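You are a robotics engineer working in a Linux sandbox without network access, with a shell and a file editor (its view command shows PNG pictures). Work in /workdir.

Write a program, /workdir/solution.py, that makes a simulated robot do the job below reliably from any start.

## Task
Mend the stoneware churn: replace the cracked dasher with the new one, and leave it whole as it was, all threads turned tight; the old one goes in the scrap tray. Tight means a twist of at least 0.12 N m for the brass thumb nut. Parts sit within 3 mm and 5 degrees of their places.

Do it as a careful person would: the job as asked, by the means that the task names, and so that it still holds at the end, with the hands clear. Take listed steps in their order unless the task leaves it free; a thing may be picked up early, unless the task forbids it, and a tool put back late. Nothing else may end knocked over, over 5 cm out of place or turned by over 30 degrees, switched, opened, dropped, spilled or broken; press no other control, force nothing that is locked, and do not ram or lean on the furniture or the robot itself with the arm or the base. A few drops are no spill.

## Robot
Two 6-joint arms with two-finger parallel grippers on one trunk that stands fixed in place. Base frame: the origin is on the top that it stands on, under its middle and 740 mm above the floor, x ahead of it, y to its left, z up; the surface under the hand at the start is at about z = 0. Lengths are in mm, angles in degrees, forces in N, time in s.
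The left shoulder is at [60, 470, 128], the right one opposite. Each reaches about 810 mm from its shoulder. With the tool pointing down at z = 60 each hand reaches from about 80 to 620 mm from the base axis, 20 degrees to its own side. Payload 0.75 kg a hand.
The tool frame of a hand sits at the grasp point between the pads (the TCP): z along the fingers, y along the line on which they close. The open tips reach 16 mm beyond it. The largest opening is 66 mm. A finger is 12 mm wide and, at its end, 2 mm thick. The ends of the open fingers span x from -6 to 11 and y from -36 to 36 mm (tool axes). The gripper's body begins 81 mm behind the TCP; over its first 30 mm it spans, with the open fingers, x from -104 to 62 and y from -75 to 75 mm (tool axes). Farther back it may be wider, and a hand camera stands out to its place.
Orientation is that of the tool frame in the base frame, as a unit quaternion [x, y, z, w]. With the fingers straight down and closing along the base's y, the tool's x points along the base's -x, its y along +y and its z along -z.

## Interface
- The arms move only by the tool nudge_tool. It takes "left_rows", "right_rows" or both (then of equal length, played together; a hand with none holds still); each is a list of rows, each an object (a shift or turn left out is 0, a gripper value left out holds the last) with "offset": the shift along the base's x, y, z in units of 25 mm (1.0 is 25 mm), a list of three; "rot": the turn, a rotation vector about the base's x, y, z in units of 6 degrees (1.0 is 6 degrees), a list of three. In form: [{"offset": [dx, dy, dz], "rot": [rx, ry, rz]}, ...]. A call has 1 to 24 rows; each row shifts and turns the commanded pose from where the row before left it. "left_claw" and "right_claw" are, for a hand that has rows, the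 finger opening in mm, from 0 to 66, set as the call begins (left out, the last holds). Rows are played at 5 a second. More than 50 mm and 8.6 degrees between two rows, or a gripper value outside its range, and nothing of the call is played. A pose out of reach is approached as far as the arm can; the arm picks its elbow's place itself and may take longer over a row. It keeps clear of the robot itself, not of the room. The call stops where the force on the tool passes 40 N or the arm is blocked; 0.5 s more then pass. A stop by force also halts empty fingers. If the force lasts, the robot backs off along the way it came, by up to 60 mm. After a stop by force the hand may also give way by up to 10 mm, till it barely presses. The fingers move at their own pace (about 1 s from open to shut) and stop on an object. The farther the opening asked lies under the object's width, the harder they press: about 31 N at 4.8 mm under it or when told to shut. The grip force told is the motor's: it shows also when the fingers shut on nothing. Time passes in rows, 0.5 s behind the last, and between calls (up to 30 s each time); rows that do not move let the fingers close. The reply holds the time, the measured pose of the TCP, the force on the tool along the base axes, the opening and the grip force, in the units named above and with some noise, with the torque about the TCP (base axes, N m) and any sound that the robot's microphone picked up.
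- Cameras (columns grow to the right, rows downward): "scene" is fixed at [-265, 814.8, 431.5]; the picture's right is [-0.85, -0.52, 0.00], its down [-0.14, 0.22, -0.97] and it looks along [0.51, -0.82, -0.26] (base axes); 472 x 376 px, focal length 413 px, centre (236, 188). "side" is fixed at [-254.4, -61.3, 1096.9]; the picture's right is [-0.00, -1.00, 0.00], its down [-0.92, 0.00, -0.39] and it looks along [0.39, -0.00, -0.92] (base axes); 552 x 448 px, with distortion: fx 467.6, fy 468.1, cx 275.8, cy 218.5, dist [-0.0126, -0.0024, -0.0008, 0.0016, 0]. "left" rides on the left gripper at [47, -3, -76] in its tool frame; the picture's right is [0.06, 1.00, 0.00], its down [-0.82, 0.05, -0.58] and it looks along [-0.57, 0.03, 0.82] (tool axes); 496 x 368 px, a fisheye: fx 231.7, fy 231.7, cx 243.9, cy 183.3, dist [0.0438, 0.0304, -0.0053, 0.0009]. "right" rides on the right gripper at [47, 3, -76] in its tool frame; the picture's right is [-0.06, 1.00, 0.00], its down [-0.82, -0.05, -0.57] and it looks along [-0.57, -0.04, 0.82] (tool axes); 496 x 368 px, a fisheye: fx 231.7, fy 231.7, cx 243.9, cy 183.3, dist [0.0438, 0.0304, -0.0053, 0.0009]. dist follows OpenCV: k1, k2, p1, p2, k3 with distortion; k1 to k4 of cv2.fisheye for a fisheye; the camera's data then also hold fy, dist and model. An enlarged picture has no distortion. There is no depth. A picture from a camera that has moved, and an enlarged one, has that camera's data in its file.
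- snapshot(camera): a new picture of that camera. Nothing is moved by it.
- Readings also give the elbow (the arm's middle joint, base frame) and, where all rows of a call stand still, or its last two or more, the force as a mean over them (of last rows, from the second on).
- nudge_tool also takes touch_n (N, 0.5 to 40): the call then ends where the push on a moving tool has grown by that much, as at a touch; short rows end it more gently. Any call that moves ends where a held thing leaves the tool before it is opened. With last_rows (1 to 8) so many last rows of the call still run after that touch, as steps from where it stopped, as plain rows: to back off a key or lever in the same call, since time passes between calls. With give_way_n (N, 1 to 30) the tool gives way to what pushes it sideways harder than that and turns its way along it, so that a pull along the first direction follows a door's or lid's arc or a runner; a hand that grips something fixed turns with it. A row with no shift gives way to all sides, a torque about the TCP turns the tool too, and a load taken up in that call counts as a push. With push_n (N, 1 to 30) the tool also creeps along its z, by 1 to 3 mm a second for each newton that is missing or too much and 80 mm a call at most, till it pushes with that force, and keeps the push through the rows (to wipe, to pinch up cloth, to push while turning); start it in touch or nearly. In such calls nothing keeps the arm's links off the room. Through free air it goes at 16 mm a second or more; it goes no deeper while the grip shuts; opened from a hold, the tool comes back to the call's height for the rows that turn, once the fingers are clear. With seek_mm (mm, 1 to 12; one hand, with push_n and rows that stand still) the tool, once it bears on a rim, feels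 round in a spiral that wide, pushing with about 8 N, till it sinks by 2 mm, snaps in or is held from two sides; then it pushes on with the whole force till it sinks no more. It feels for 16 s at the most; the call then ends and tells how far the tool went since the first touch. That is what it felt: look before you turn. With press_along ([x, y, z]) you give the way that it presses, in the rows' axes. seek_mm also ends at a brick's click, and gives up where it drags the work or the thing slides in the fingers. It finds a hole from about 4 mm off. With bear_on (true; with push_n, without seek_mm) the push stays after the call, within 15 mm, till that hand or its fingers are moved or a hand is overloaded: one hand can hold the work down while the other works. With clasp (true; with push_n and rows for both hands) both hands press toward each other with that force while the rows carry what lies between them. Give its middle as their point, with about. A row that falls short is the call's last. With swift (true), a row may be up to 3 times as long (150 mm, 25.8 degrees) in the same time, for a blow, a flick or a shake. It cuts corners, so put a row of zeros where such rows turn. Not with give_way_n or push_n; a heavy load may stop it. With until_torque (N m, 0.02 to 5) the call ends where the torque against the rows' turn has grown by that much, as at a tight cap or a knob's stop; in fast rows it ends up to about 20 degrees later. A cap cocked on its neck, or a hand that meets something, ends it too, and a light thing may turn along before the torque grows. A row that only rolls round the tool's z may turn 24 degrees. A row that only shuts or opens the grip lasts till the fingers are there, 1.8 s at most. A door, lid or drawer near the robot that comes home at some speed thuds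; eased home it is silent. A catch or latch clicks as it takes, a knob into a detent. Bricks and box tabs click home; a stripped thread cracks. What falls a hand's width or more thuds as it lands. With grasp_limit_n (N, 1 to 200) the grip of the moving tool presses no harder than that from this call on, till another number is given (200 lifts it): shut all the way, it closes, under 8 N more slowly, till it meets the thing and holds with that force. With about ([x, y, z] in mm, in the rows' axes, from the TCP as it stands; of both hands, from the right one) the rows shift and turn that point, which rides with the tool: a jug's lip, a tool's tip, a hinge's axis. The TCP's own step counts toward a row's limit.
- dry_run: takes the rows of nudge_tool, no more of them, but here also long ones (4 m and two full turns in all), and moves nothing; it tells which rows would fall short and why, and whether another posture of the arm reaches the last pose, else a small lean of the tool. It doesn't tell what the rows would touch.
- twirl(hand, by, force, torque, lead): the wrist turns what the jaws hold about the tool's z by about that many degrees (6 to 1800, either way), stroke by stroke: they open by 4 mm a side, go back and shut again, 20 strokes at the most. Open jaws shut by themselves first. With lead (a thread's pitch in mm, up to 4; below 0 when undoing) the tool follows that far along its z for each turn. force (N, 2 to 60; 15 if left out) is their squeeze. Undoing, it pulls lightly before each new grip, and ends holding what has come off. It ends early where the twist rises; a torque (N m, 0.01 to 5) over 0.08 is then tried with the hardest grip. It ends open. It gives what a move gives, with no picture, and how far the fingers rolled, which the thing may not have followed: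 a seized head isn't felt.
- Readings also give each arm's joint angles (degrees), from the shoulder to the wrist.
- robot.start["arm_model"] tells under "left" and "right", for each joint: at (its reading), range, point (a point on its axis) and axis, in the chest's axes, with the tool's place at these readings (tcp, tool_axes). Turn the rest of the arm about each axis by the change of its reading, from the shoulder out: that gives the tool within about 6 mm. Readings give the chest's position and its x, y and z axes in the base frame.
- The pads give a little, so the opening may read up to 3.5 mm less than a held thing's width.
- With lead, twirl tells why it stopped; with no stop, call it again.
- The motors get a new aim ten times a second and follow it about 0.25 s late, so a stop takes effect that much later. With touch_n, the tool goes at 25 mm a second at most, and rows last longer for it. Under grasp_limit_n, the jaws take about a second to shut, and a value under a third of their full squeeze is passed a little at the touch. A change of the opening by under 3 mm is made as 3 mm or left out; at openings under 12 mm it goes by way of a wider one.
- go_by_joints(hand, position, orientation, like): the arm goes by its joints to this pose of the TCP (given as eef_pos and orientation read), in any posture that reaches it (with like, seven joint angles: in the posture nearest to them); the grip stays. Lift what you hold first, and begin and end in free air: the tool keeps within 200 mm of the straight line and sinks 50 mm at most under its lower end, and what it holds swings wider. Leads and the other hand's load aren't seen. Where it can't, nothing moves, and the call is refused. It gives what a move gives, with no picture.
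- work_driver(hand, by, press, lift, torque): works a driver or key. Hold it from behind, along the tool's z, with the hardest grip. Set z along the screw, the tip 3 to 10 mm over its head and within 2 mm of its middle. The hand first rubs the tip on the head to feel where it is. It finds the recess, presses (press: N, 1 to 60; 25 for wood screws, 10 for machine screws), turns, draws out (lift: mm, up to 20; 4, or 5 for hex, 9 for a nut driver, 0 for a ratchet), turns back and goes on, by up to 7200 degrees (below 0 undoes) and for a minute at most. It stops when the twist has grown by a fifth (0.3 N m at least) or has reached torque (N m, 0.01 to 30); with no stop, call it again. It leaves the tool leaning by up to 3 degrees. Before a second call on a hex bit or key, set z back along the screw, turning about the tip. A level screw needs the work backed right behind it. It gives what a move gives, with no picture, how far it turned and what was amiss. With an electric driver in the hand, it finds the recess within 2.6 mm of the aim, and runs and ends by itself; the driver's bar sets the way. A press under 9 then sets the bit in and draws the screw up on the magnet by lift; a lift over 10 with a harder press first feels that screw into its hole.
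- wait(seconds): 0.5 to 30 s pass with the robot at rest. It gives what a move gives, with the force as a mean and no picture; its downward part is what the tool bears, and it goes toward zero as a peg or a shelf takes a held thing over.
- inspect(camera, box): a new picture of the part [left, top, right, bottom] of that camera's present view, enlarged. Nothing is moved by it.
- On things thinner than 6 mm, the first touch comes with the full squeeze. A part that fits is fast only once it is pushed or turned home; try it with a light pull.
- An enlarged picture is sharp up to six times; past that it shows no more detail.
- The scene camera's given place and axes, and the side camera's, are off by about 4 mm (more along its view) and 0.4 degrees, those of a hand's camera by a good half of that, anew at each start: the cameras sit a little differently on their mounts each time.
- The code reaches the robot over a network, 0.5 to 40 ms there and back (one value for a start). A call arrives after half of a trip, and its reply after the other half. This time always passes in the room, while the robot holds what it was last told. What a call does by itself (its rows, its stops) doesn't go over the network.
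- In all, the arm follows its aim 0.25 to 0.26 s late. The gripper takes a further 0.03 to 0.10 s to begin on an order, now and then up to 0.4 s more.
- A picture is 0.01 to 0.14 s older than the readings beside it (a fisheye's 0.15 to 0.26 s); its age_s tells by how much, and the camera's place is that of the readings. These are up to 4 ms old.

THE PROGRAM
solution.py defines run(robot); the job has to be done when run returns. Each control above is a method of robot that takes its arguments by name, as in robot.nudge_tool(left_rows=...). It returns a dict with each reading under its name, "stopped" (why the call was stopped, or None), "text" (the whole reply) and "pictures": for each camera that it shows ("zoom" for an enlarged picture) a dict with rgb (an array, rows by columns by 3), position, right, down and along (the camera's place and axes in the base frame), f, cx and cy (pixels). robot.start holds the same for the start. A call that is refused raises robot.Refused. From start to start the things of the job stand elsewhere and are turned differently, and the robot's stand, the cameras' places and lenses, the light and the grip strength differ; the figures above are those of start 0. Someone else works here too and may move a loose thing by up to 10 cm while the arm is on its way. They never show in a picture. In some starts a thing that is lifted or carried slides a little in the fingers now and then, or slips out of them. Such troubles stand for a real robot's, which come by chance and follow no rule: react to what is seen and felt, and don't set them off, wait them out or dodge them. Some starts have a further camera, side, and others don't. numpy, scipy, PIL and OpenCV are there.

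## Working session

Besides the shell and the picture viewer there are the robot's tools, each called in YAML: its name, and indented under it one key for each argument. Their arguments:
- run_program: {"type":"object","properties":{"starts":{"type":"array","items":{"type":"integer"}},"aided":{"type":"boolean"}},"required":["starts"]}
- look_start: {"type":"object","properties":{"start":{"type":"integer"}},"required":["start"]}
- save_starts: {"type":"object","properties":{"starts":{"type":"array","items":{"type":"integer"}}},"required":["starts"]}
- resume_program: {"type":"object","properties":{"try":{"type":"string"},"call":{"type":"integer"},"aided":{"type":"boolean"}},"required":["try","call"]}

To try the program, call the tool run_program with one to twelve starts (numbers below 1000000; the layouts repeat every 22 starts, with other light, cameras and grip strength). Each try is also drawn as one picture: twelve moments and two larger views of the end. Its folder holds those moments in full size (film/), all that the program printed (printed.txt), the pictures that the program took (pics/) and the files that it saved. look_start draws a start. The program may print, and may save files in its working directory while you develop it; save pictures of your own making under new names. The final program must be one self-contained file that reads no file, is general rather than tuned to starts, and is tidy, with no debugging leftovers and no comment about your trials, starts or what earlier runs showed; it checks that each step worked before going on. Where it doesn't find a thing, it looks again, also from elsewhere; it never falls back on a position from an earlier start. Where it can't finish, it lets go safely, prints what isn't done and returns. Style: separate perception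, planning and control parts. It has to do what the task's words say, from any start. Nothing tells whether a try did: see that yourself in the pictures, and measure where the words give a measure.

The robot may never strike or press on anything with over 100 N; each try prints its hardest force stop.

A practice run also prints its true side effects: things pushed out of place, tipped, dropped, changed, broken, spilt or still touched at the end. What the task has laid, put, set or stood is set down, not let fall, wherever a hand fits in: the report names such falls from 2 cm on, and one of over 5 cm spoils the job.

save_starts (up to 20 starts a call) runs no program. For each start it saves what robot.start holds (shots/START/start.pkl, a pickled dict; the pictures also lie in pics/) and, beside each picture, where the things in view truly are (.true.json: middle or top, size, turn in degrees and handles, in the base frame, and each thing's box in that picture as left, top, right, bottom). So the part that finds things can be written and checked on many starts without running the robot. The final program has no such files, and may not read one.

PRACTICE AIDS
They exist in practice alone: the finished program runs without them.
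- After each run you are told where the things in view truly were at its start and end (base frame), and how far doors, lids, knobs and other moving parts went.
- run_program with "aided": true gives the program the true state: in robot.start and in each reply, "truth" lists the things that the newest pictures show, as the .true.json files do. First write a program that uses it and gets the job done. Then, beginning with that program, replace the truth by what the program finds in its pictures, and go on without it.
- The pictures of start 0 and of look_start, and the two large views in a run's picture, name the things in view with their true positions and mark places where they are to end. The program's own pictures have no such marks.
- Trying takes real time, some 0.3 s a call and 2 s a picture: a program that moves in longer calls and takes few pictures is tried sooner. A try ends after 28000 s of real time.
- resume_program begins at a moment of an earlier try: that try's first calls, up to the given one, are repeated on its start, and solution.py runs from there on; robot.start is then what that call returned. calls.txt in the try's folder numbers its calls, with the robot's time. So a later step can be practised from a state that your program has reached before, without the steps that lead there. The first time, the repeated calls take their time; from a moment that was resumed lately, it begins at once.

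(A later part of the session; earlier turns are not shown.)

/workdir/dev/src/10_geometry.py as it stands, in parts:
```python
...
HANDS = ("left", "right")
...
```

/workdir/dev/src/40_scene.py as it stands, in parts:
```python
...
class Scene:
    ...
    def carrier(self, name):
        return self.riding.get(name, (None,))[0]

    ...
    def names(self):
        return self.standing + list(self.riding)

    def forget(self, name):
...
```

```bash
cd /workdir/dev; cat src/50_plan.py src/60_control.py
```

```text
# ============================================================================
# Planning
# ============================================================================

FLIP = np.diag([1.0, -1.0, -1.0])


def hand_at(place, heading, lean=0.0):
    """A tool pose with the camera towards the heading, leaning its back that way by the given angle."""
    return frame(place, turn((0, 0, heading)) @ turn((0, lean, 0)) @ FLIP)


def polar(link, T):
    """A tool pose as seen from the shoulder: bearing, radius, height, the roll and two leans."""
    span = T[:3, 3] - link.shoulder
    swing = bearing(span)
    angles = Rotation.from_matrix(turn((0, 0, -swing - 180)) @ T[:3, :3] @ FLIP).as_euler("ZYX", degrees=True)
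    return np.r_[swing, norm(span[:2]), T[2, 3], angles]


def from_polar(link, p):
    axes = turn((0, 0, p[0] + 180)) @ Rotation.from_euler("ZYX", p[3:], degrees=True).as_matrix() @ FLIP
    return frame(np.r_[link.shoulder[:2] + ring(p[1], 1, p[0])[0], p[2]], axes)


def between(A, B, share):
    return frame(A[:3, 3] + share * (B[:3, 3] - A[:3, 3]), turn(share * turn_of(B[:3, :3] @ A[:3, :3].T)) @ A[:3, :3])


def line(A, B, step=25.0, swing=6.0):
    count = int(max(norm(B[:3, 3] - A[:3, 3]) / step, norm(turn_of(B[:3, :3] @ A[:3, :3].T)) / swing)) + 1
    return [between(A, B, (k + 1) / count) for k in range(count)]


def arc(link, A, B, step=30.0, swing=7.0):
    """Poses from A to B that swing round the shoulder and keep the wrist within its range."""
    a, b = polar(link, A), polar(link, B)
    d = b - a
    length = norm([np.radians(d[0]) * max(a[1], b[1]), d[1], d[2]])
    count = int(max(length / step, (abs(d[0] + d[3]) + norm(d[4:])) / swing)) + 1
    return [from_polar(link, a + d * (k + 1) / count) for k in range(count)]


def backed(T, distance):
    """A tool pose drawn back along the fingers."""
    return T @ frame((0, 0, -distance))


def hand_points(opening):
    """Points on the body of the hand, and on its fingers."""
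    palm = [(x, y, z) for x in np.linspace(-104, 66, 8) for y in np.linspace(-75, 75, 7) for z in (-78, -160)
            if abs(y) < 60 or -60 < x < 45]
    wrist = np.vstack([at_height(ring(45, 8), z) for z in (-200, -245)])
    blades = [(x, side * (opening / 2 + y), z) for side in (-1, 1)
              for x, y, z in ((-2, 3, 16), (8, 3, 16), (-15, 18, -20), (15, 18, -20), (-25, 45, -45), (22, 45, -45))]
    return np.vstack([palm, wrist, [(70, -20, -66), (70, 20, -66)]]), np.array(blades)


class Planner:
    """Chooses hands, grasps, places, viewpoints and routes."""
    LEANS = (0, 10, 20, 30)
    ROOM = 12.0

    def __init__(self, scene):
        self.scene, self.links = scene, scene.world.links

    def inward(self, hand, T):
        """The heading from a place to the shoulder."""
        return bearing(self.links[hand].shoulder - T[:3, 3])

    def nearest_hand(self, T):
        return min(HANDS, key=lambda hand: norm((self.links[hand].shoulder - T[:3, 3])[:2]))

    def station(self, hand, swing=5.0, radius=270.0, lean=0.0, height=330.0):
        """A pose above all things, swung towards the middle by an angle."""
        link = self.links[hand]
        return from_polar(link, [-swing * np.sign(link.shoulder[1]), radius, height, 0, lean, 0])

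    def overlook(self, hand, T, shift=0.0):
        """A pose above all things, from which the surroundings of a place show clear of the fingers."""
        link = self.links[hand]
        swing, distance = polar(link, T)[:2]
        radius = np.clip(distance - 30, 220, 430)
        lean = np.clip((distance - radius - 30) / 8, -10, 25)
        return from_polar(link, [swing + np.degrees(shift / radius), radius, 310, 0, lean, 0])

    def obstacles(self, without=()):
        scene = self.scene
        return sum((KINDS[name].shape.placed(scene.pose(name)) for name in scene.names()
                    if scene.carrier(name) not in HANDS and not {name, scene.carrier(name)} & set(without)), ROBOT.solids)

    def clearance(self, hand, poses, opening):
        """How near the hand, with what it holds, comes to anything at these poses."""
        points, held = np.vstack(hand_points(opening)), self.scene.held(hand)
        if held:
            points = np.vstack([points, apply(self.scene.riding[held][1], KINDS[held].shape.edges[::3, :3])])
        solids = self.obstacles()
        return min(depth_outside(apply(T, points), solids).min() for T in poses)

    def judge(self, hand, name, place, support):
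        """A function that tells how awkward a tool pose is for taking or leaving a part at a place."""
        kind, link = KINDS[name], self.links[hand]
        body, blades = hand_points(kind.opening)
        for_body, for_blades = self.obstacles([name]), self.obstacles([name, support])
        lift = kind.entry + 14 - kind.seat if support == "churn" else 50

        def cost(T):
            strain = max(link.strain(T), link.strain(raised(T, lift)))
            if strain == np.inf:
                return strain
            room = min(depth_outside(apply(T, body), for_body).min(), depth_outside(apply(T, blades), for_blades).min())
            return strain + 10 / room if room > 6 else np.inf
        return cost

    def grasps(self, hand, name, place, support, lean):
        """The workable grasps of a part at a place, each with its cost, the best first."""
        if name == "crank":
            headings = [yaw_of(place) + turned for turned in (180, 160, 200, 0)]
        else:
            headings = self.inward(hand, place) + np.arange(-120, 121, 20)
        cost, point = self.judge(hand, name, place, support), apply(place, KINDS[name].grip * UP)
        poses = [hand_at(point, heading, lean) for heading in headings]
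        extras = (0, 0.6, 0.6, 1.2) if name == "crank" else np.zeros(len(poses))
        return ranked((cost(T) + extra + lean / 15, T) for T, extra in zip(poses, extras))

    def placings(self, hand, name, offset, place, support):
        """The workable tool poses that bring a held part to a place, each with its cost, the best first."""
        cost = self.judge(hand, name, place, support)
        yaws = {"lid": (0,), "crank": (0, 180)}.get(name) if support == "churn" else None
        poses = [place @ upright(yaw=yaw) @ inv(offset) for yaw in yaws or range(0, 360, 15)]
        return ranked((cost(T), T) for T in poses)

    def transfer(self, name, source, target, hands=HANDS):
        """The best way to carry a part between two places, each a pose and a support: cost, hand and grasp."""
        options = []
        for hand in hands:
            for lean in self.LEANS:
                if min(options, default=[np.inf], key=first)[0] < lean / 15:
                    break
                for cost, T in self.grasps(hand, name, *source, lean)[:None if name in ("lid", "crank") else 1]:
                    options += [(cost + more, hand, T) for more, _ in
                                self.placings(hand, name, inv(T) @ source[0], *target)[:1]]
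        return min(options, default=None, key=first)

    def free_spots(self, name, margin):
        """Places on the bare table with room for a part, and that room."""
        room = np.minimum(self.scene.room, self.scene.free_room([name]))[::4, ::4] - KINDS[name].radius
        return GRID[::4, ::4][room > margin], room[room > margin]

    def parking(self, name, hand):
        """Where to keep a part for a while: handy, but out of the way. Room is left for larger parts to come."""
        taken = []
        larger = [other for other in ("lid", "crank") if name in ("nut", "crank") and self.scene.carrier(other) == "churn"]
        for part in [other for other in larger if other != name] + [name]:
            spots, room = self.free_spots(part, 10)
            for spot, radius in taken:
                room = np.minimum(room, norm(spots - spot) - radius - KINDS[part].radius)
            own, other = (norm(spots - self.links[h].shoulder[:2]) for h in sorted(HANDS, key=lambda h: h != hand))
            costs = (np.abs(own - 300) + np.maximum(680 - other, 0) + 0.5 * np.maximum(150 - spots[:, 0], 0)
                     + 3 * np.maximum(60 - room, 0) + 0.4 * norm(spots - self.scene.pose("churn")[:2, 3]))
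            for k in costs.argsort()[:60]:
                place = upright(*spots[k], 0, self.inward(hand, upright(*spots[k])) + 180)
                if room[k] > 10 and any(cost < 1.5 for cost, _ in self.grasps(hand, part, place, None, 0)):
                    taken.append((spots[k], KINDS[part].radius))
                    break
            else:
                raise Trouble(f"there is no room on the table for the {part}")
        return place

    def relay(self, name, source, target):
        """A place where one hand can leave a part for the other, with the cost of both ways; or None."""
        spots, room = self.free_spots(name, 12)
        farther = np.max([norm(spots - link.shoulder[:2]) for link in self.links.values()], 0)
        options = []
        for k in (farther + 3 * np.maximum(35 - room, 0) + np.maximum(160 - norm(spots), 0)).argsort()[:12]:
            stop = (upright(*spots[k]), None)
            legs = [self.transfer(name, a, b, hands=[self.nearest_hand(end[0])])
                    for a, b, end in ((source, stop, source), (stop, target, target))]
            if all(legs):
                options.append((legs[0][0] + legs[1][0] + 15 / room[k], stop[0]))
        return min(options, default=None, key=first)

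    def viewpoint(self, sight, name, base):
        """Near a pose of the hand, the one from which a thing shows best."""
        hand, ahead = sight.hand, unit(base[:3, 0] * (1, 1, 0))
        options = []
        for back, side, up in product((0, 50, 110), (0, -170, 170), (0, 40)):
            shift = back * ahead + side * np.cross(UP, ahead) + up * UP
            T = frame(shift) @ base
            if self.links[hand].strain(T) < np.inf and self.clearance(hand, [T], sight.opening) > self.ROOM - 2:
                seen = self.scene.showing(sight._replace(reading=self.scene.world.reading_at(hand, T)), name)[1]
                options.append((norm(shift) / 700 - min(seen, 0.75), T))
        return min(options, default=(0, base), key=first)[1]

    def route(self, hand, start, goal, opening):
        """Poses from start to goal that keep clear of everything, as low and short as can be."""
        link = self.links[hand]

        def lifted(T, height, radius):
            p = polar(link, T)
            p[1:3] = min(p[1], radius), max(p[2], height)
            while p[1] > 250 and norm(link.wrist(from_polar(link, p)) - link.shoulder) > 0.96 * (link.upper + link.fore):
                p[1] -= 10
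            return from_polar(link, p)

        needed = min(self.ROOM + 8, self.clearance(hand, [start, goal], opening) - 3)
        top, best = max(start[2, 3], goal[2, 3]), (-np.inf, None)
        for rise, radius in product((None, 0, 40, 80, 130, 200, 280), (999, 330, 250)):
            stops = [start, goal] if rise is None else [start, lifted(start, top + rise, radius), lifted(goal, top + rise, radius), goal]
            poses = [T for A, B in zip(stops, stops[1:]) if norm(log6(inv(A) @ B)) > 1 for T in arc(link, A, B)] or [goal]
            room = self.clearance(hand, poses, opening)
            if room >= needed:
                return poses
            best = max(best, (room, poses), key=first)
        if best[0] < min(3, needed - 3):
            raise Trouble("there is no clear way for the hand")
        return best[1]


def first(option):
    return option[0]


def ranked(options):
    return sorted((option for option in options if option[0] < np.inf), key=first)
# ============================================================================
# Control: one arm
# ============================================================================

class Arm:
    """One arm, moved in true poses.

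    Every order is a change from where the tool is read to be, so repeating it works off sag and friction.
    """

    def __init__(self, robot, scene, planner, hand):
        self.robot, self.scene, self.planner, self.hand = robot, scene, planner, hand
        self.world, self.link = scene.world, scene.world.links[hand]
        self.note(robot.start)
        self.aim = self.reading[:3, :3]
        if self.aim[2, 2] < -0.999:
            self.aim = hand_at((0, 0, 0), yaw_of(self.aim))[:3, :3]
        self.lens = View(robot.start["pictures"][hand])
        fit = self.lens.fit(fingers(self.opening), inv(self.lens.pose) @ self.reading, covariance([3] * 3, [0.25] * 3))
        self.world.enter_arm(hand, inv(fit.pose))

    def note(self, reply):
        self.reply, self.opening = reply, reply[self.hand + "_opening"]
        self.force, self.torque = reply[self.hand + "_force"], reply[self.hand + "_wrist_torque"]
        axes = Rotation.from_quat(reply[self.hand + "_orientation"]).as_matrix()
        self.reading = self.scene.readings[self.hand] = frame(reply[self.hand + "_eef_pos"], axes)

    @property
    def pose(self):
        return self.world.tool(self.hand, self.reading)

    def play(self, rows, claw=None, **options):
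        """Play rows. Tells whether they ran to their end."""
        if claw is not None:
            options[self.hand + "_claw"] = float(claw)
        for start in range(0, len(rows), 24):
            self.note(self.robot.nudge_tool(**{self.hand + "_rows": rows[start:start + 24]}, **options))
            if self.reply["stopped"]:
                self.aim = self.reading[:3, :3]
                return False
            for row in rows[start:start + 24]:
                self.aim = turn(6 * np.array(row.get("rot", (0, 0, 0)))) @ self.aim
        return True

    def grip(self, opening):
        self.play([{}] * 2, claw=opening)

    def roll(self, angle, rise=0.0, step=22.0, rest=0, **options):
        """Turn the last joint alone; seen from above, a positive angle is anticlockwise."""
        count = int(abs(angle) / step) + 1
        row = {"rot": (self.aim[:, 2] * -angle / count / 6).tolist(), "offset": [0, 0, rise / count / 25]}
        return self.play([row] * count + [{}] * rest, **options)

    def follow(self, poses, rest=0, **options):
        readings = [self.reading] + [self.world.reading_at(self.hand, T) for T in poses]
        rows = [{"offset": ((B[:3, 3] - A[:3, 3]) / 25).tolist(), "rot": (turn_of(B[:3, :3] @ A[:3, :3].T) / 6).tolist()}
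                for C, D in zip(readings, readings[1:]) for A, B in pairs([C] + line(C, D, 45, 8))]
        return self.play(rows + [{}] * rest, **options)

    def move(self, goal, **options):
        return self.follow(line(self.pose, goal), **options)

    def travel(self, goal, claw=None):
        """Go to a pose by a clear route, with a halt shortly before it to make up for the sag."""
        poses = self.planner.route(self.hand, self.pose, goal, max(self.opening, claw or 0))
        for leg, rest in ((poses[:-2], 0), (poses[-2:], 2)) if len(poses) > 5 else ((poses, 2),):
            if not self.follow(leg, rest, claw=claw):
                raise Trouble("the hand met something on its way")

    def wiggle(self, radius, twist):
        """Stir the hand round a small level circle, turning it to and fro."""
        share = np.linspace(0, 1, 23)
        size = np.minimum(1, 6 * np.minimum(share, 1 - share))
        path = at_height(ring(radius, 11)[np.arange(23) % 11] * size[:, None], 0)
        angles = twist * size * np.sin(7 * np.pi * share)
        self.play([{"offset": (step / 25).tolist(), "rot": [0, 0, angle / 6]}
                   for step, angle in zip(np.diff(path, axis=0), np.diff(angles))])

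    def sight(self, name=None):
        """A new picture; with a name, an enlarged one of that thing."""
        sight = Sight(self.hand, self.reading, self.opening, self.lens)
        points = self.scene.showing(sight, name)[0] if name else []
        if len(points):
            pixels = self.lens.pixels(points)
            low, high = np.clip([pixels.min(0) - 16, pixels.max(0) + 16], 0, self.lens.size)
            if (high - low).max() < 240:
                reply = self.robot.inspect(camera=self.hand, box=np.r_[low, high].tolist())
                return sight._replace(view=View(reply["pictures"]["zoom"]))
        return sight._replace(view=View(self.robot.snapshot(camera=self.hand)["pictures"][self.hand]))


class Stroke:
    """A straight move in small steps that holds its line and notices when the tool is held up."""

    def __init__(self, arm, way):
        self.arm, self.way = arm, way
        self.lag, self.moving = 0.0, False   # how far the orders have run ahead of the tool
        self.drag = np.zeros(3)              # sideways orders that the tool hasn't followed

    def gap(self, goal):
        """How far a goal lies ahead, and the way to it sideways."""
        gap = goal[:3, 3] - self.arm.pose[:3, 3]
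        return gap @ self.way, gap - (gap @ self.way) * self.way

    def account(self, start, ordered):
        went = self.arm.pose[:3, 3] - start
        behind = ordered - went
        self.lag = max(0.0, self.lag + behind @ self.way) if self.moving or went @ self.way < 0.8 else 0.0
        self.moving |= went @ self.way >= 0.8
        self.drag += behind - (behind @ self.way) * self.way

    def step(self, goal, length):
        start, drag = self.arm.pose[:3, 3], self.drag + self.gap(goal)[1]
        ordered = length * self.way + drag * min(1, 7 / (norm(drag) + 1e-9)) - self.drag
        if not self.arm.move(frame(start + ordered, goal[:3, :3])):
            raise Trouble("the hand was stopped")
        self.account(start, ordered)

    def line_up(self, goal, tolerance):
        for _ in range(5):
            if norm(self.gap(goal)[1]) < tolerance:
                break
            self.step(goal, 0)

    def run(self, goal, pace, press=4.5):
        """Go on to a goal. Tells whether it was reached before the tool pressed on something."""
        while self.gap(goal)[0] > 0.8:
            if self.lag > (press if self.moving else 22):
                return False
            self.step(goal, np.clip(self.gap(goal)[0], 1.5, pace) if self.moving else min(max(pace, 5), self.gap(goal)[0] + 1.5))
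        return True

    def work_in(self, goal, pace, twist):
        """Go on to a goal, stirring where the held part catches."""
        for radius in (2.5, 3.5, 4.5, 6):
            if self.run(goal, pace):
                return True
            start = self.arm.pose[:3, 3]
            self.arm.wiggle(radius, twist)
            self.account(start, np.zeros(3))
        return self.run(goal, pace)
```

```bash
cd /workdir/dev; cat src/70_job.py; cat dbg.py tape.py replay.py build.py
```

```text
# ============================================================================
# Control: the job
# ============================================================================

class Job:
    STROKE = 300.0   # of the wrist on the nut
    PITCH = 1.0      # of its thread
    PLAY = 6.0       # of the crank on the hexagon

    def __init__(self, robot):
        self.scene = Scene(World(robot.start))
        self.planner = Planner(self.scene)
        self.arms = {hand: Arm(robot, self.scene, self.planner, hand) for hand in HANDS}
        self.active = None
        self.home_yaw = {}   # of the parts on the churn, as they were

    def use(self, hand):
        """Give one arm the table: the other goes aside."""
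        if self.active not in (None, hand):
            self.arms[self.active].travel(self.planner.station(self.active), claw=66)
        self.active = hand
        return self.arms.get(hand)

    def churn_arm(self):
        return self.use(self.planner.nearest_hand(self.scene.pose("churn")))

    # ---- looking ----

    def survey(self):
        """Look the table over with both hands, and learn the errors of the arms on the churn."""
        scene, sights = self.scene, []
        for hand, arm in self.arms.items():
            arm.travel(self.planner.station(hand), claw=66)
            sights.append(arm.sight())
        for hand in HANDS:
            for station in ((55, 220, -10), (105, 220, -10), (65, 400)):
                self.use(hand).travel(self.planner.station(hand, *station))
                sights.append(self.arms[hand].sight())
        scene.map_table(sights)
        for name in ("stud", "old dasher", "lid", "crank", "nut"):
            scene.ride(name, "churn", upright(z=KINDS[name].seat))
        sights += self.search("churn", scene.propose(sights, "churn", 4))
        other = next(hand for hand in HANDS if hand != self.active)
        sights += self.search("churn", [scene.pose("churn")], other)
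        scene.map_table(sights)
        for name in ("leaflet", "tray"):
            scene.find_by_colour(sights, name)
        self.search("tray", scene.propose(sights, "tray", 3))
        self.search("new dasher", scene.propose(sights, "new dasher", 6))

    def spot(self, sight, name):
        """Look for a standing thing in a picture, first where it was."""
        if name == "tray":
            return self.scene.find_by_colour([sight], name)
        return name in self.scene.standing and self.scene.observe(sight, name) or self.scene.find(sight, name)

    def search(self, name, places, hand=None):
        """Look for a thing from above at some likely places, and then from beside them."""
        sights = []
        for shift, place in product((0, 90, -90), places):
            arm = self.use(hand or self.planner.nearest_hand(place))
            arm.travel(self.planner.overlook(arm.hand, place, shift))
            sights.append(arm.sight())
            if self.scene.find_by_colour(sights, name) if name == "tray" else self.scene.find(sights[-1], name):
                return sights
        raise Trouble(f"the {name} isn't to be seen")

    def check(self, arm, name):
        """Look at a standing thing from where the hand is. If it was moved, the plan is void."""
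        before, sight = self.scene.pose(name), arm.sight()
        if not self.spot(sight, name):
            self.search(name, [before], arm.hand)
            raise Trouble(f"the {name} wasn't where it had been")
        if norm((self.scene.pose(name) - before)[:2, 3]) > 25:
            raise Trouble(f"the {name} was moved")
        return sight

    def regard(self, arm, name, near):
        """Go to a good view of a standing thing, near a pose, and check it."""
        arm.travel(self.planner.viewpoint(Sight(arm.hand, arm.reading, arm.opening, arm.lens), name, near))
        return self.check(arm, name)

    def gauge(self, arm, name, sight=None):
        """Measure how a part sits on the churn."""
        shift, height, tilt = {"stud": (0.8, 0.1, 0.1), "lid": (1.5, 0.7, 0.5), "crank": (0.8, 1, 3),
                               "nut": (0.6, 1, 1)}.get(name, (0.6, 0.3, 0.3))
        sight = sight or arm.sight(name)
        turns = range(0, 360, 12) if KINDS[name].period else ()
        if not (self.scene.measure(sight, name, shift, height, tilt)
                or self.scene.measure(sight, name, 2, 4, 3, turns or (0,))):
            raise Trouble(f"the {name} doesn't show in its place")
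        return self.scene.riding[name][1]

    def gauge_held(self, arm, name):
        """Measure how a part sits in the hand."""
        if arm.opening < 0.5 * KINDS[name].width:
            raise Trouble(f"the {name} slipped out of the hand")
        sight = arm.sight(name)
        if not (self.scene.measure(sight, name, 1.5, 1.5, 2) or self.scene.measure(sight, name, 5, 6, 10)):
            raise Trouble(f"the {name} doesn't show in the hand")
        return self.scene.riding[name][1]

    def get_to_know_churn(self):
        """Close looks with the hand turned three ways tell the churn, its parts and the wrist apart."""
        arm = self.churn_arm()
        for roll, height in ((0, 215), (70, 205), (-70, 205)):
            churn = self.scene.pose("churn")
            arm.travel(hand_at(apply(churn, height * UP), self.planner.inward(arm.hand, churn) + roll), claw=50)
            sight = self.check(arm, "churn")
            for name in ("crank", "lid", "nut"):
                self.home_yaw[name] = yaw_of(self.gauge(arm, name, sight))
        self.scene.ride("old dasher", "churn", upright(z=KINDS["old dasher"].seat, yaw=self.home_yaw["crank"]))

    # ---- taking and leaving ----

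    def take_hold(self, arm, name, grasp):
        """Close the fingers on a part, with the hand turned as in a planned grasp."""
        scene, kind = self.scene, KINDS[name]
        seated, planned_yaw = scene.carrier(name) == "churn", yaw_of(scene.pose(name))

        def goal():
            T = scene.pose(name)
            turned = yaw_of(T) - planned_yaw if name == "crank" else 0
            return frame(apply(T, kind.grip * UP), turn((0, 0, turned)) @ grasp[:3, :3])

        if abs(arm.opening - kind.opening) > 3:
            arm.grip(kind.opening)
        if seated:
            self.regard(arm, "churn", backed(grasp, 55))
        if not seated or norm((arm.pose - backed(goal(), 55))[:3, 3]) > 20:
            arm.travel(backed(goal(), 55 if seated else 70))
        if seated:
            self.gauge(arm, name)
        else:
            self.check(arm, name)
        stroke = Stroke(arm, grasp[:3, 2])
        stroke.run(backed(goal(), 25), 15, 12)
        stroke.line_up(backed(goal(), 25), 2)
        if not seated:
            arm.play([{}])
            self.check(arm, name)
        if not (stroke.run(backed(goal(), 6), 8, 7) and stroke.run(goal(), 4)) and stroke.gap(goal())[0] > 3:
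            raise Trouble(f"the fingers didn't get down round the {name}")
        stroke.line_up(goal(), 1)
        arm.grip(0)
        if not -4.5 < arm.opening - kind.width < 3:
            raise Trouble(f"the fingers didn't close on the {name}")

    def pick(self, arm, name, grasp):
        scene, kind = self.scene, KINDS[name]
        self.take_hold(arm, name, grasp)
        height = kind.entry + 14 - scene.riding[name][1][2, 3] if name in scene.riding else 45
        start = arm.pose
        scene.ride(name, arm.hand, inv(start) @ scene.pose(name))
        stroke = Stroke(arm, UP)
        if not (stroke.run(raised(start, 8), 5, 12) and stroke.run(raised(start, height), 14, 12)):
            raise Trouble(f"the {name} didn't come off")
        arm.play([{}])
        self.gauge_held(arm, name)

    def let_go(self, arm, name):
        arm.grip(KINDS[name].opening)
        arm.move(backed(arm.pose, 60), rest=2)

    def placing(self, arm, name, place, support):
        options = self.planner.placings(arm.hand, name, self.scene.riding[name][1], place, support)
        if not options:
            raise Trouble(f"the hand can't bring the {name} to its place")
        return options[0][1]

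    def set_down(self, arm, name, place, support):
        """Stand the held part on the table or in the tray."""
        scene = self.scene
        if support == "tray":
            self.regard(arm, "tray", raised(self.placing(arm, name, place, support), 130))
            place = raised(scene.pose("tray"), 4)
        goal = self.placing(arm, name, place, support)
        arm.travel(raised(goal, 50))
        place = goal @ scene.riding[name][1]
        goal = place @ inv(self.gauge_held(arm, name))
        stroke = Stroke(arm, -UP)
        if not stroke.run(raised(goal, 7), 15, 9):
            raise Trouble(f"something is under the {name}")
        stroke.run(raised(goal, -4), 3, 2.5)
        left_at = scene.pose(name)
        scene.stand(name, upright(*left_at[:2, 3], place[2, 3], yaw_of(left_at)), 2)
        self.let_go(arm, name)
        self.check(arm, name)

    def seat_pose(self, name):
        """Where a part belongs, lined up with what it goes over."""
        scene, kind = self.scene, KINDS[name]
        churn, guide = scene.pose("churn"), scene.pose(self.guide(name))
        point = apply(guide, (0, 0, 111 if name in ("lid", "crank") else 5))
        yaw = yaw_of(guide) if name == "crank" else yaw_of(churn) + self.home_yaw.get(name, 0)
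        return upright(*point[:2], churn[2, 3] + kind.seat, yaw)

    @staticmethod
    def guide(name):
        return "new dasher" if name in ("lid", "crank") else "stud"

    def fit_on(self, arm, name):
        """Lower the held part over the rod until it is on its seat; the nut only until it sits on the thread."""
        scene, kind = self.scene, KINDS[name]
        entry = kind.entry - kind.seat
        hover = (153 + 14) - kind.seat
        goal = self.placing(arm, name, self.seat_pose(name), "churn")
        turned = yaw_of(inv(self.seat_pose(name)) @ goal @ scene.riding[name][1])

        def aim():
            return self.seat_pose(name) @ upright(yaw=turned) @ inv(scene.riding[name][1])

        self.regard(arm, "churn", raised(goal, hover + 10))
        self.gauge(arm, self.guide(name))
        arm.travel(raised(aim(), hover))
        self.gauge_held(arm, name)
        goal = aim()
        stroke = Stroke(arm, -UP)
        stroke.run(raised(goal, entry + 4), 5)
        stroke.line_up(goal, 0.4 if name in ("crank", "nut") else 0.7)
        twist = 5 if name == "crank" else 0
        if name == "nut":
            if stroke.work_in(raised(goal, 8), 2.5, twist):
                stroke.run(goal, 2, 2.5)
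        elif stroke.work_in(raised(goal, max(entry - 17, 3)), 3, twist) and stroke.work_in(raised(goal, 6), 10, twist):
            stroke.run(raised(goal, -3), 3, 2.5)
        if stroke.gap(goal)[0] > (8.5 if name == "nut" else 3.5) or arm.opening < 0.5 * kind.width:
            raise Trouble(f"the {name} didn't go down to its seat")
        left_at = inv(scene.pose("churn")) @ scene.pose(name)
        scene.ride(name, "churn", upright(*left_at[:2, 3], 148 if name == "nut" else kind.seat, yaw_of(left_at)))
        scene.world.loosen("churn", [1.5, 1.5, 0, 0, 0, 1])
        self.let_go(arm, name)
        self.check(arm, "churn")
        if self.gauge(arm, name)[2, 3] - kind.seat > (8.5 if name == "nut" else 2.5):
            raise Trouble(f"the {name} isn't on its seat")

    def target(self, name, where):
        if where == "churn":
            return self.seat_pose(name), where
        if where == "tray":
            return raised(self.scene.pose("tray"), 4), where
        return self.planner.parking(name, self.planner.nearest_hand(self.scene.pose("churn"))), None

    def plan(self, name, where):
        """The hand, grasp and target for the next leg of a part's way."""
        planner, scene = self.planner, self.scene
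        source, target = (scene.pose(name), scene.carrier(name)), self.target(name, where)
        way = planner.transfer(name, source, target)
        if way is None or way[0] > 2.5:
            relay = planner.relay(name, source, target)
            if relay and (way is None or relay[0] + 0.5 < way[0]):
                target = (relay[1], "relay")
                way = planner.transfer(name, source, target, [planner.nearest_hand(source[0])])
        if way is None:
            raise Trouble(f"no hand can carry the {name} to the {where}")
        return way[1], way[2], target

    def bring(self, name, where):
        """Bring a part to the churn, the tray or the table."""
        for _ in range(3):
            hand, grasp, (place, support) = self.plan(name, where)
            arm = self.use(hand)
            self.pick(arm, name, grasp)
            if support == "churn":
                self.fit_on(arm, name)
            else:
                self.set_down(arm, name, place, support)
            if support != "relay":
                return

    # ---- turning ----

    def over_nut(self, arm, roll):
        nut = self.scene.pose("nut")
        return hand_at(apply(nut, KINDS["nut"].grip * UP), self.planner.inward(arm.hand, nut) + roll)

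    def nut_height(self, arm):
        sight = self.check(arm, "churn")
        return self.gauge(arm, "nut", sight)[2, 3] - KINDS["nut"].seat

    def regrip_nut(self, arm, roll):
        """Let go of the nut, turn the wrist back and look; gives the height of the nut over its seat."""
        arm.grip(KINDS["nut"].opening)
        arm.roll(roll - polar(arm.link, arm.pose)[3], rest=1)
        height = self.nut_height(arm)
        for _ in range(3):
            arm.move(self.over_nut(arm, roll))
            if norm((self.over_nut(arm, roll) - arm.pose)[:2, 3]) < 0.9:
                break
        return height

    def undo_nut(self):
        arm, spare = self.churn_arm(), 2
        self.take_hold(arm, "nut", self.over_nut(arm, -self.STROKE / 2))
        for _ in range(14):
            arm.roll(self.STROKE, rise=self.PITCH * self.STROKE / 360)
            if self.regrip_nut(arm, -self.STROKE / 2) > 4.6:
                spare -= 1
            if spare < 0:
                return self.let_go(arm, "nut")
            arm.grip(0)
        raise Trouble("the nut doesn't come up its thread")

    def tighten_nut(self):
        arm, height = self.churn_arm(), 6.0
        self.take_hold(arm, "nut", self.over_nut(arm, self.STROKE / 2))
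        for _ in range(16):
            ran = arm.roll(-self.STROKE, rise=-self.PITCH * self.STROKE / 360, step=22 if height > 1.8 else 6, until_torque=0.2)
            twist = abs(arm.torque[2])
            height = self.regrip_nut(arm, self.STROKE / 2)
            if not ran and height < 1.2:
                return self.let_go(arm, "nut")
            arm.grip(0)
        raise Trouble("the nut doesn't get tight")

    def turn_crank_home(self):
        """Turn the crank to where it pointed; going a little past leaves the dasher in line with it."""
        for _ in range(3):
            off = wrap(self.home_yaw["crank"] - yaw_of(self.scene.riding["crank"][1]))
            if abs(off) < 2.5:
                return
            arm, crank = self.churn_arm(), self.scene.pose("crank")
            angle = off + np.sign(off) * self.PLAY
            grasps = [(cost + (polar(arm.link, T)[3] + angle) ** 2 / 9000, T)
                      for cost, T in self.planner.grasps(arm.hand, "crank", crank, "churn", 0)
                      if abs(polar(arm.link, T)[3] + angle) < 163]
            if not grasps:
                raise Trouble("the hand can't turn the crank")
            self.take_hold(arm, "crank", min(grasps, key=first)[1])
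            arm.roll(angle, step=8)
            arm.roll(off - angle)
            for name in ("crank", "new dasher"):
                offset = self.scene.riding[name][1]
                self.scene.ride(name, "churn", upright(yaw=self.home_yaw["crank"] - yaw_of(offset)) @ offset)
            self.let_go(arm, "crank")
            self.check(arm, "churn")
            self.gauge(arm, "crank")
        raise Trouble("the crank doesn't point where it did")


def run(robot):
    job = Job(robot)
    job.survey()
    job.get_to_know_churn()
    job.undo_nut()
    for name in ("nut", "crank", "lid"):
        job.bring(name, "table")
    job.bring("old dasher", "tray")
    for name in ("new dasher", "lid", "crank"):
        job.bring(name, "churn")
    job.turn_crank_home()
    job.bring("nut", "churn")
    job.tighten_nut()
    job.gauge(job.churn_arm(), "crank")
    job.turn_crank_home()
    job.use(None)
# ---- development logging ----
import pickle,traceback,functools,sys
np.set_printoptions(precision=1,suppress=True,linewidth=250)
LOG=open('log.txt','w');DEPTH=[0];TRUTH={}
TN={'churn':'stoneware churn','tray':'scrap tray','new dasher':'new dasher','old dasher':'cracked dasher','lid':'wooden churn lid','crank':'red churn crank','nut':'brass thumb nut','leaflet':'leaflet'}
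def log(*a): print('%4d'%TAPE.n,' '*DEPTH[0],*a,file=LOG,flush=True)
def fm(x):
    if isinstance(x,np.ndarray) and x.shape==(4,4):return '<%s|%.0f t%.1f>'%(x[:3,3],yaw_of(x),min(tilt_of(x),180-tilt_of(x)))
    if isinstance(x,Arm):return x.hand
    if isinstance(x,Sight):return 'sight'
    if isinstance(x,(list,tuple)):return '('+','.join(fm(y) for y in x[:4])+')'
    if isinstance(x,float):return '%.2f'%x
    return str(x)
def tru(name):
    t=TRUTH.get(TN.get(name))
    return '' if not t else 'TRUE(%d) %s z%s yaw %s tilt %s'%(t['n'],t['centre'][:2],t['foot_top_z'],t['yaw'],t['tilt'])
def traced(cls,name):
    f=getattr(cls,name)
    @functools.wraps(f)
    def g(s,*a,**k):
        log('>',name,*[fm(x) for x in a]);DEPTH[0]+=1
        try:r=f(s,*a,**k)
        except Exception as e:
            DEPTH[0]-=1;log('!',name,repr(e));raise
        DEPTH[0]-=1
        if r is not None:log('<',name,fm(r))
        return r
    setattr(cls,name,g)
for n in list(vars(Job)):
    if not n.startswith('_') and callable(vars(Job)[n]) and not isinstance(vars(Job)[n],staticmethod) and n not in('use','churn_arm','spot','check','gauge','gauge_held','seat_pose','over_nut','nut_height','placing','target'):traced(Job,n)
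_note=Arm.note
def note(s,reply):
    _note(s,reply)
    for t in reply.get('truth') or []:
        if 'centre' in t:TRUTH[t['name']]={**t,'n':TAPE.n}
Arm.note=note
_play=Arm.play
def play(s,rows,claw=None,**o):
    r=_play(s,rows,claw,**o);fr=sys._getframe(1);chain=[]
    while fr and len(chain)<3:
        if fr.f_code.co_name not in('follow','move','g'):chain.append(fr.f_code.co_name)
        if fr.f_code.co_name=='step':st=fr.f_locals['self'];ex='gap %.1f %s lag %.1f drag %s'%(st.gap(fr.f_locals['goal'])[0],st.gap(fr.f_locals['goal'])[1],st.lag,st.drag)
        fr=fr.f_back
    log('.',s.hand[0],chain[1] if chain[0]=='step' else chain[0],'t%.0f'%s.reply['t'],fm(s.pose),'F',np.round(s.force).astype(int),'Tz %.2f'%s.torque[2],'op %.1f'%s.opening,ex if chain[0]=='step' else '',s.reply['stopped'] or '')
    return r
Arm.play=play
def draw(view,items,blockers=(),sc=2):
    im=cv2.resize(view.rgb,None,fx=sc,fy=sc,interpolation=cv2.INTER_CUBIC)
    for shape,T in items:
        P,tg,w,_=view.visible(shape,T,blockers)
        if not len(P):continue
        uv,n=view.project(T,P,tg);off,st=view.edges_near(uv,n,2)
        for q,o,s in zip(uv,off,st):
            cv2.circle(im,tuple(np.round(((q+.5)*sc-.5)*8).astype(int)),12,(0,255,255) if abs(o)<1 and s>5 else (255,0,255),-1,cv2.LINE_AA,3)
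    return im
FITS=[]
_fit=View.fit
def fit(s,*a,**k):
    r=_fit(s,*a,**k);FITS.append(r);return r
View.fit=fit
def watched(name):
    f=getattr(Scene,name)
    def g(s,sight,thing,*a):
        del FITS[:];old=s.pose(thing) if thing in s.names() else None
        r=f(s,sight,thing,*a);b=FITS[-1] if name=='observe' else max(FITS,key=lambda x:x.match,default=Fit(0,0,0,0))
        known=thing in s.names()
        log('#',name,thing,r,'m %.2f s %.2f'%(b.match,b.seen),fm(s.pose(thing)) if known else '','d %s'%log6(inv(old)@s.pose(thing)) if old is not None else '','off '+fm(s.riding[thing][1]) if name=='measure' else '',tru(thing))
        if known and os.environ.get('DRAW'):
            im=draw(sight.view,[(s.shape(thing),s.relative(sight,thing))],s.blockers(sight,thing));cv2.putText(im,'%d %s %s %.2f'%(TAPE.n,name,thing,b.match),(5,28),0,1,(255,255,0),2)
            cv2.imwrite('f%04d_%s_%s.jpg'%(TAPE.n,name,thing.replace(' ','')),im[:,:,::-1])
        return r
    setattr(Scene,name,g)
for n in('observe','measure','find'):watched(n)
_fbc=Scene.find_by_colour
def fbc(s,sights,name):
    r=_fbc(s,sights,name);log('# colour',name,r,fm(s.pose(name)) if r else '',tru(name));return r
Scene.find_by_colour=fbc
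_run0=run
def run(robot):
    try:_run0(robot)
    except Exception:
        log(traceback.format_exc());print(traceback.format_exc()[-400:])
# ---- record / replay ----
import os,pickle,json
def _pack(r):
    r=dict(r)
    if r.get('pictures'): r['pictures']={k:{**p,'rgb':cv2.imencode('.png',np.ascontiguousarray(p['rgb']))[1]} for k,p in r['pictures'].items()}
    return r
def _unpack(r):
    r=dict(r)
    if r.get('pictures'): r['pictures']={k:{**p,'rgb':cv2.imdecode(p['rgb'],1)} for k,p in r['pictures'].items()}
    return r
def read_tape(path):
    out=[]
    with open(path,'rb') as f:
        while True:
            try: out.append(pickle.load(f))
            except EOFError: return out
class TapeEnd(BaseException): pass
class Tape:
    def __init__(s,robot,src=None,upto=None):
        s.robot=robot;s.old=[];s.n=0
        s.Refused=getattr(robot,'Refused',KeyError)
        if robot is not None and os.path.exists('/workdir/dev/resume.txt') and robot.start.get('t',1)>0.5:
            src,upto=open('/workdir/dev/resume.txt').read().split();upto=int(upto)
        if src: s.old=read_tape(f'/workdir/runs/{src}/tape.pkl')[:None if upto is None else upto+1]
        s.f=open('tape.pkl','wb') if robot is not None else None
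        s.start=_unpack(s.old[0][2]) if s.old else robot.start
        s.save('start',{},s.start)
    def save(s,name,kw,r):
        if s.f: pickle.dump((name,kw,_pack(r)),s.f);s.f.flush()
    def __getattr__(s,name):
        def call(**kw):
            s.n+=1
            if s.n<len(s.old):
                assert s.old[s.n][0]==name,(s.n,name,s.old[s.n][0])
                r=_unpack(s.old[s.n][2])
            elif s.robot is None: raise TapeEnd()
            else: r=getattr(s.robot,name)(**kw)
            s.save(name,kw,r)
            return r
        return call
_run=run
def run(robot):
    global TAPE
    TAPE=Tape(robot)
    _run(TAPE)
# replay.py RUN [upto]: replays a tape offline with the present sources (only valid while the calls are the same); draws the fits into /tmp/rp
import sys,os,glob,shutil
run=sys.argv[1];shutil.rmtree('/tmp/rp',ignore_errors=True);os.makedirs('/tmp/rp');os.chdir('/tmp/rp');os.environ['DRAW']='1'
src=open(f'/workdir/runs/{run}/solution.py' if os.environ.get('OLD') else '/workdir/solution.py').read();g={'__name__':'sol'}
import types;m=types.ModuleType('sol');sys.modules['sol']=m;g=m.__dict__
exec(compile(src,'solution.py','exec'),g)
g['TAPE']=g['Tape'](None,run,int(sys.argv[2]) if sys.argv[2:] else None)
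try:g['_run'](g['TAPE'])
except g['TapeEnd']:print('end of tape')
import sys,glob
# build.py [extra files...] -> /workdir/solution.py
parts=[open(f).read().strip('\n') for f in sorted(glob.glob('/workdir/dev/src/*.py'))]
parts+=[open(f).read().strip('\n') for f in sys.argv[1:]]
open('/workdir/solution.py','w').write('\n\n\n'.join(parts)+'\n')
open('/workdir/dev/core.py','w').write('\n\n\n'.join(open(f).read().strip('\n') for f in sorted(glob.glob('/workdir/dev/src/*.py')))+'\n')
```

```bash
cd /workdir/dev; rm -f resume.txt; python build.py dbg.py tape.py; python -c "import ast;ast.parse(open('/workdir/solution.py').read())"
```

```text
(no output)
```

run_program:
  starts: [4]
  aided: true

```text
start 4: the program ran to its end; ended at 29 s after 24 calls; force stops 0; side effects: none; picture: runs/014_start4/film.png
truly, at the start (base frame, mm): stoneware churn middle [189.0, -11.0, 77.0], turned -119.0 degrees; new dasher middle [13.0, -255.0, 56.0], turned -14.0 degrees; wooden churn lid middle [189.0, -11.0, 114.0], turned -119.0 degrees; red churn crank middle [176.0, -34.0, 149.0], turned -119.0 degrees; brass thumb nut middle [189.0, -11.0, 148.0], turned -119.0 degrees; crock scrap top [295.0, -293.0, 4.0], turned -59.0 degrees; scrap tray middle [295.0, -293.0, 18.0], turned -59.0 degrees
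truly, at the end (base frame, mm): stoneware churn middle [189.0, -11.0, 77.0], turned -119.0 degrees; new dasher middle [13.0, -255.0, 56.0], turned -14.0 degrees; wooden churn lid middle [189.0, -11.0, 114.0], turned -119.0 degrees; red churn crank middle [176.0, -34.0, 149.0], turned -119.0 degrees; brass thumb nut middle [189.0, -11.0, 148.0], turned -119.0 degrees; crock scrap top [295.0, -293.0, 4.0], turned -59.0 degrees; scrap tray middle [295.0, -293.0, 18.0], turned -59.0 degrees; leaflet middle [460.0, 79.0, 133.0], turned -97.0 degrees
le "solution.py", line 727, in pose
    return self.pose(carrier) @ offset
           ~~~~~~~~~^^^^^^^^^
  File "solution.py", line 728, in pose
    return self.world.pose(name)
           ~~~~~~~~~~~~~~~^^^^^^
  File "solution.py", line 623, in pose
    return self.reference[name] @ exp6((self.state if state is None else state)[self.slots[name]])
           ~~~~~~~~~~~~~~^^^^^^
KeyError: 'churn'
```

```bash
cd /workdir/dev; python - <<'E'
import re
p='src/40_scene.py';s=open(p).read()
s=s.replace("        return self.standing + list(self.riding)\n","        return self.standing + [name for name in self.riding if self.carrier(name) in (*HANDS, *self.standing)]\n")
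open(p,'w').write(s)
E
python build.py dbg.py tape.py; cat ../runs/014_start4/log.txt | head -40; ls ../runs/014_start4; head -30 ../runs/014_start4/calls.txt
```

```text
   0  > survey
   1   . l travel t2 <[326.2 448.5 328.4]|175 t0.4> F [-7  1 -8] Tz 0.06 op 66.0  
   3   . r travel t4 <[ 325.6 -447.2  331.1]|-175 t0.4> F [-6  0 -6] Tz -0.06 op 66.0  
   5   . l travel t5 <[233.2 307.2 328.2]|136 t7.7> F [ 7 -6  6] Tz -0.01 op 66.0  
   6   . l travel t7 <[186.  288.7 331.1]|124 t10.3> F [ 6 -5  3] Tz -0.01 op 66.0  
   8   . l travel t8 <[ 48.4 251.9 330.9]|88 t10.2> F [-1 -2  3] Tz 0.00 op 66.0  
   9   . l travel t10 <[  1.3 257.2 330.3]|75 t9.6> F [0 0 0] Tz -0.03 op 66.0  
  11   . l travel t12 <[173.7 120.9 331.5]|108 t2.0> F [-3 10 -9] Tz -0.01 op 66.0  
  12   . l travel t14 <[232.4 106.1 330.8]|115 t0.5> F [ -7  12 -12] Tz 0.03 op 66.0  
  14   . l travel t17 <[344.2 403.7 322.4]|167 t0.6> F [ 9 -2  8] Tz 0.04 op 66.0  
  15   . l travel t18 <[328.6 448.2 333.3]|175 t0.4> F [ 9 -1  7] Tz 0.06 op 66.0  
  16   . r travel t20 <[ 235.8 -307.2  327.5]|-136 t8.3> F [7 5 6] Tz -0.02 op 66.0  
  17   . r travel t22 <[ 183.3 -287.3  329.5]|-125 t9.8> F [5 7 5] Tz 0.02 op 66.0  
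  19   . r travel t23 <[  46.7 -249.5  330.6]|-88 t10.1> F [-1  8  5] Tz 0.01 op 66.0  
  20   . r travel t25 <[   1.7 -258.   330.4]|-75 t10.1> F [-1  9  7] Tz -0.03 op 66.0  
  22   . r travel t27 <[ 172.7 -123.9  330.8]|-108 t1.6> F [ -3 -10  -8] Tz 0.01 op 66.0  
  23   . r travel t29 <[ 228.2 -104.3  330.9]|-115 t0.7> F [ -6 -12 -10] Tz 0.03 op 66.0  
  24   > search churn (<[190.   0.   0.]|60 t0.0>,<[190.   0.   0.]|150 t0.0>,<[190. -10.   0.]|0 t0.0>,<[195.  -5.   0.]|90 t0.0>)
  24   ! search KeyError('churn')
  24  ! survey KeyError('churn')
  24  Traceback (most recent call last):
  File "solution.py", line 1695, in run
    try:_run0(robot)
        ~~~~~^^^^^^^
  File "solution.py", line 1600, in run
    job.survey()
    ~~~~~~~~~~^^
  File "solution.py", line 1637, in g
    try:r=f(s,*a,**k)
          ~^^^^^^^^^^
  File "solution.py", line 1299, in survey
    sights += self.search("churn", scene.propose(sights, "churn", 4))
              ~~~~~~~~~~~^^^^^^^^^^^^^^^^^^^^^^^^^^^^^^^^^^^^^^^^^^^^
  File "solution.py", line 1637, in g
    try:r=f(s,*a,**k)
          ~^^^^^^^^^^
  File "solution.py", line 1319, in search
    arm.travel(self.planner.overlook(arm.hand, place, shift))
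    ~~~~~~~~~~^^^^^^^^^^^^^^^^^^^^^^^^^^^^^^^^^^^^^^^^^^^^^^^
  File "solution.py", line 1179, in travel
calls.txt
film
film.png
log.txt
pics
printed.txt
solution.py
tape.pkl
1 1.5 s nudge_tool
2 1.5 s snapshot
3 3.5 s nudge_tool
4 3.5 s snapshot
5 5.4 s nudge_tool
6 6.8 s nudge_tool
7 6.8 s snapshot
8 8.5 s nudge_tool
9 9.9 s nudge_tool
10 9.9 s snapshot
11 12.5 s nudge_tool
12 13.8 s nudge_tool
13 13.8 s snapshot
14 17.0 s nudge_tool
15 18.3 s nudge_tool
16 20.2 s nudge_tool
17 21.6 s nudge_tool
18 21.6 s snapshot
19 23.4 s nudge_tool
20 24.7 s nudge_tool
21 24.7 s snapshot
22 27.3 s nudge_tool
23 28.6 s nudge_tool
24 28.6 s snapshot
```

run_program:
  starts: [4]
  aided: true

```text
start 4: the program ran to its end; ended at 85 s after 59 calls; force stops 0; side effects: none; picture: runs/015_start4/film.png
truly, at the start (base frame, mm): stoneware churn middle [189.0, -11.0, 77.0], turned -119.0 degrees; new dasher middle [13.0, -255.0, 56.0], turned -14.0 degrees; wooden churn lid middle [189.0, -11.0, 114.0], turned -119.0 degrees; red churn crank middle [176.0, -34.0, 149.0], turned -119.0 degrees; brass thumb nut middle [189.0, -11.0, 148.0], turned -119.0 degrees; crock scrap top [295.0, -293.0, 4.0], turned -59.0 degrees; scrap tray middle [295.0, -293.0, 18.0], turned -59.0 degrees
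truly, at the end (base frame, mm): stoneware churn middle [189.0, -11.0, 77.0], turned -119.0 degrees; new dasher middle [13.0, -255.0, 56.0], turned -14.0 degrees; wooden churn lid middle [189.0, -11.0, 114.0], turned -119.0 degrees; red churn crank middle [176.0, -34.0, 149.0], turned -119.0 degrees; brass thumb nut middle [189.0, -11.0, 148.0], turned -119.0 degrees; crock scrap top [295.0, -293.0, 4.0], turned -59.0 degrees; leaflet middle [460.0, 79.0, 133.0], turned -97.0 degrees; scrap tray middle [295.0, -293.0, 18.0], turned -59.0 degrees
_nut
    self.take_hold(arm, "nut", self.over_nut(arm, -self.STROKE / 2))
    ~~~~~~~~~~~~~~^^^^^^^^^^^^^^^^^^^^^^^^^^^^^^^^^^^^^^^^^^^^^^^^^^
  File "solution.py", line 1637, in g
    try:r=f(s,*a,**k)
          ~^^^^^^^^^^
  File "solution.py", line 1400, in take_hold
    raise Trouble(f"the fingers didn't get down round the {name}")
<run_path>.Trouble: the fingers didn't get down round the nut
```

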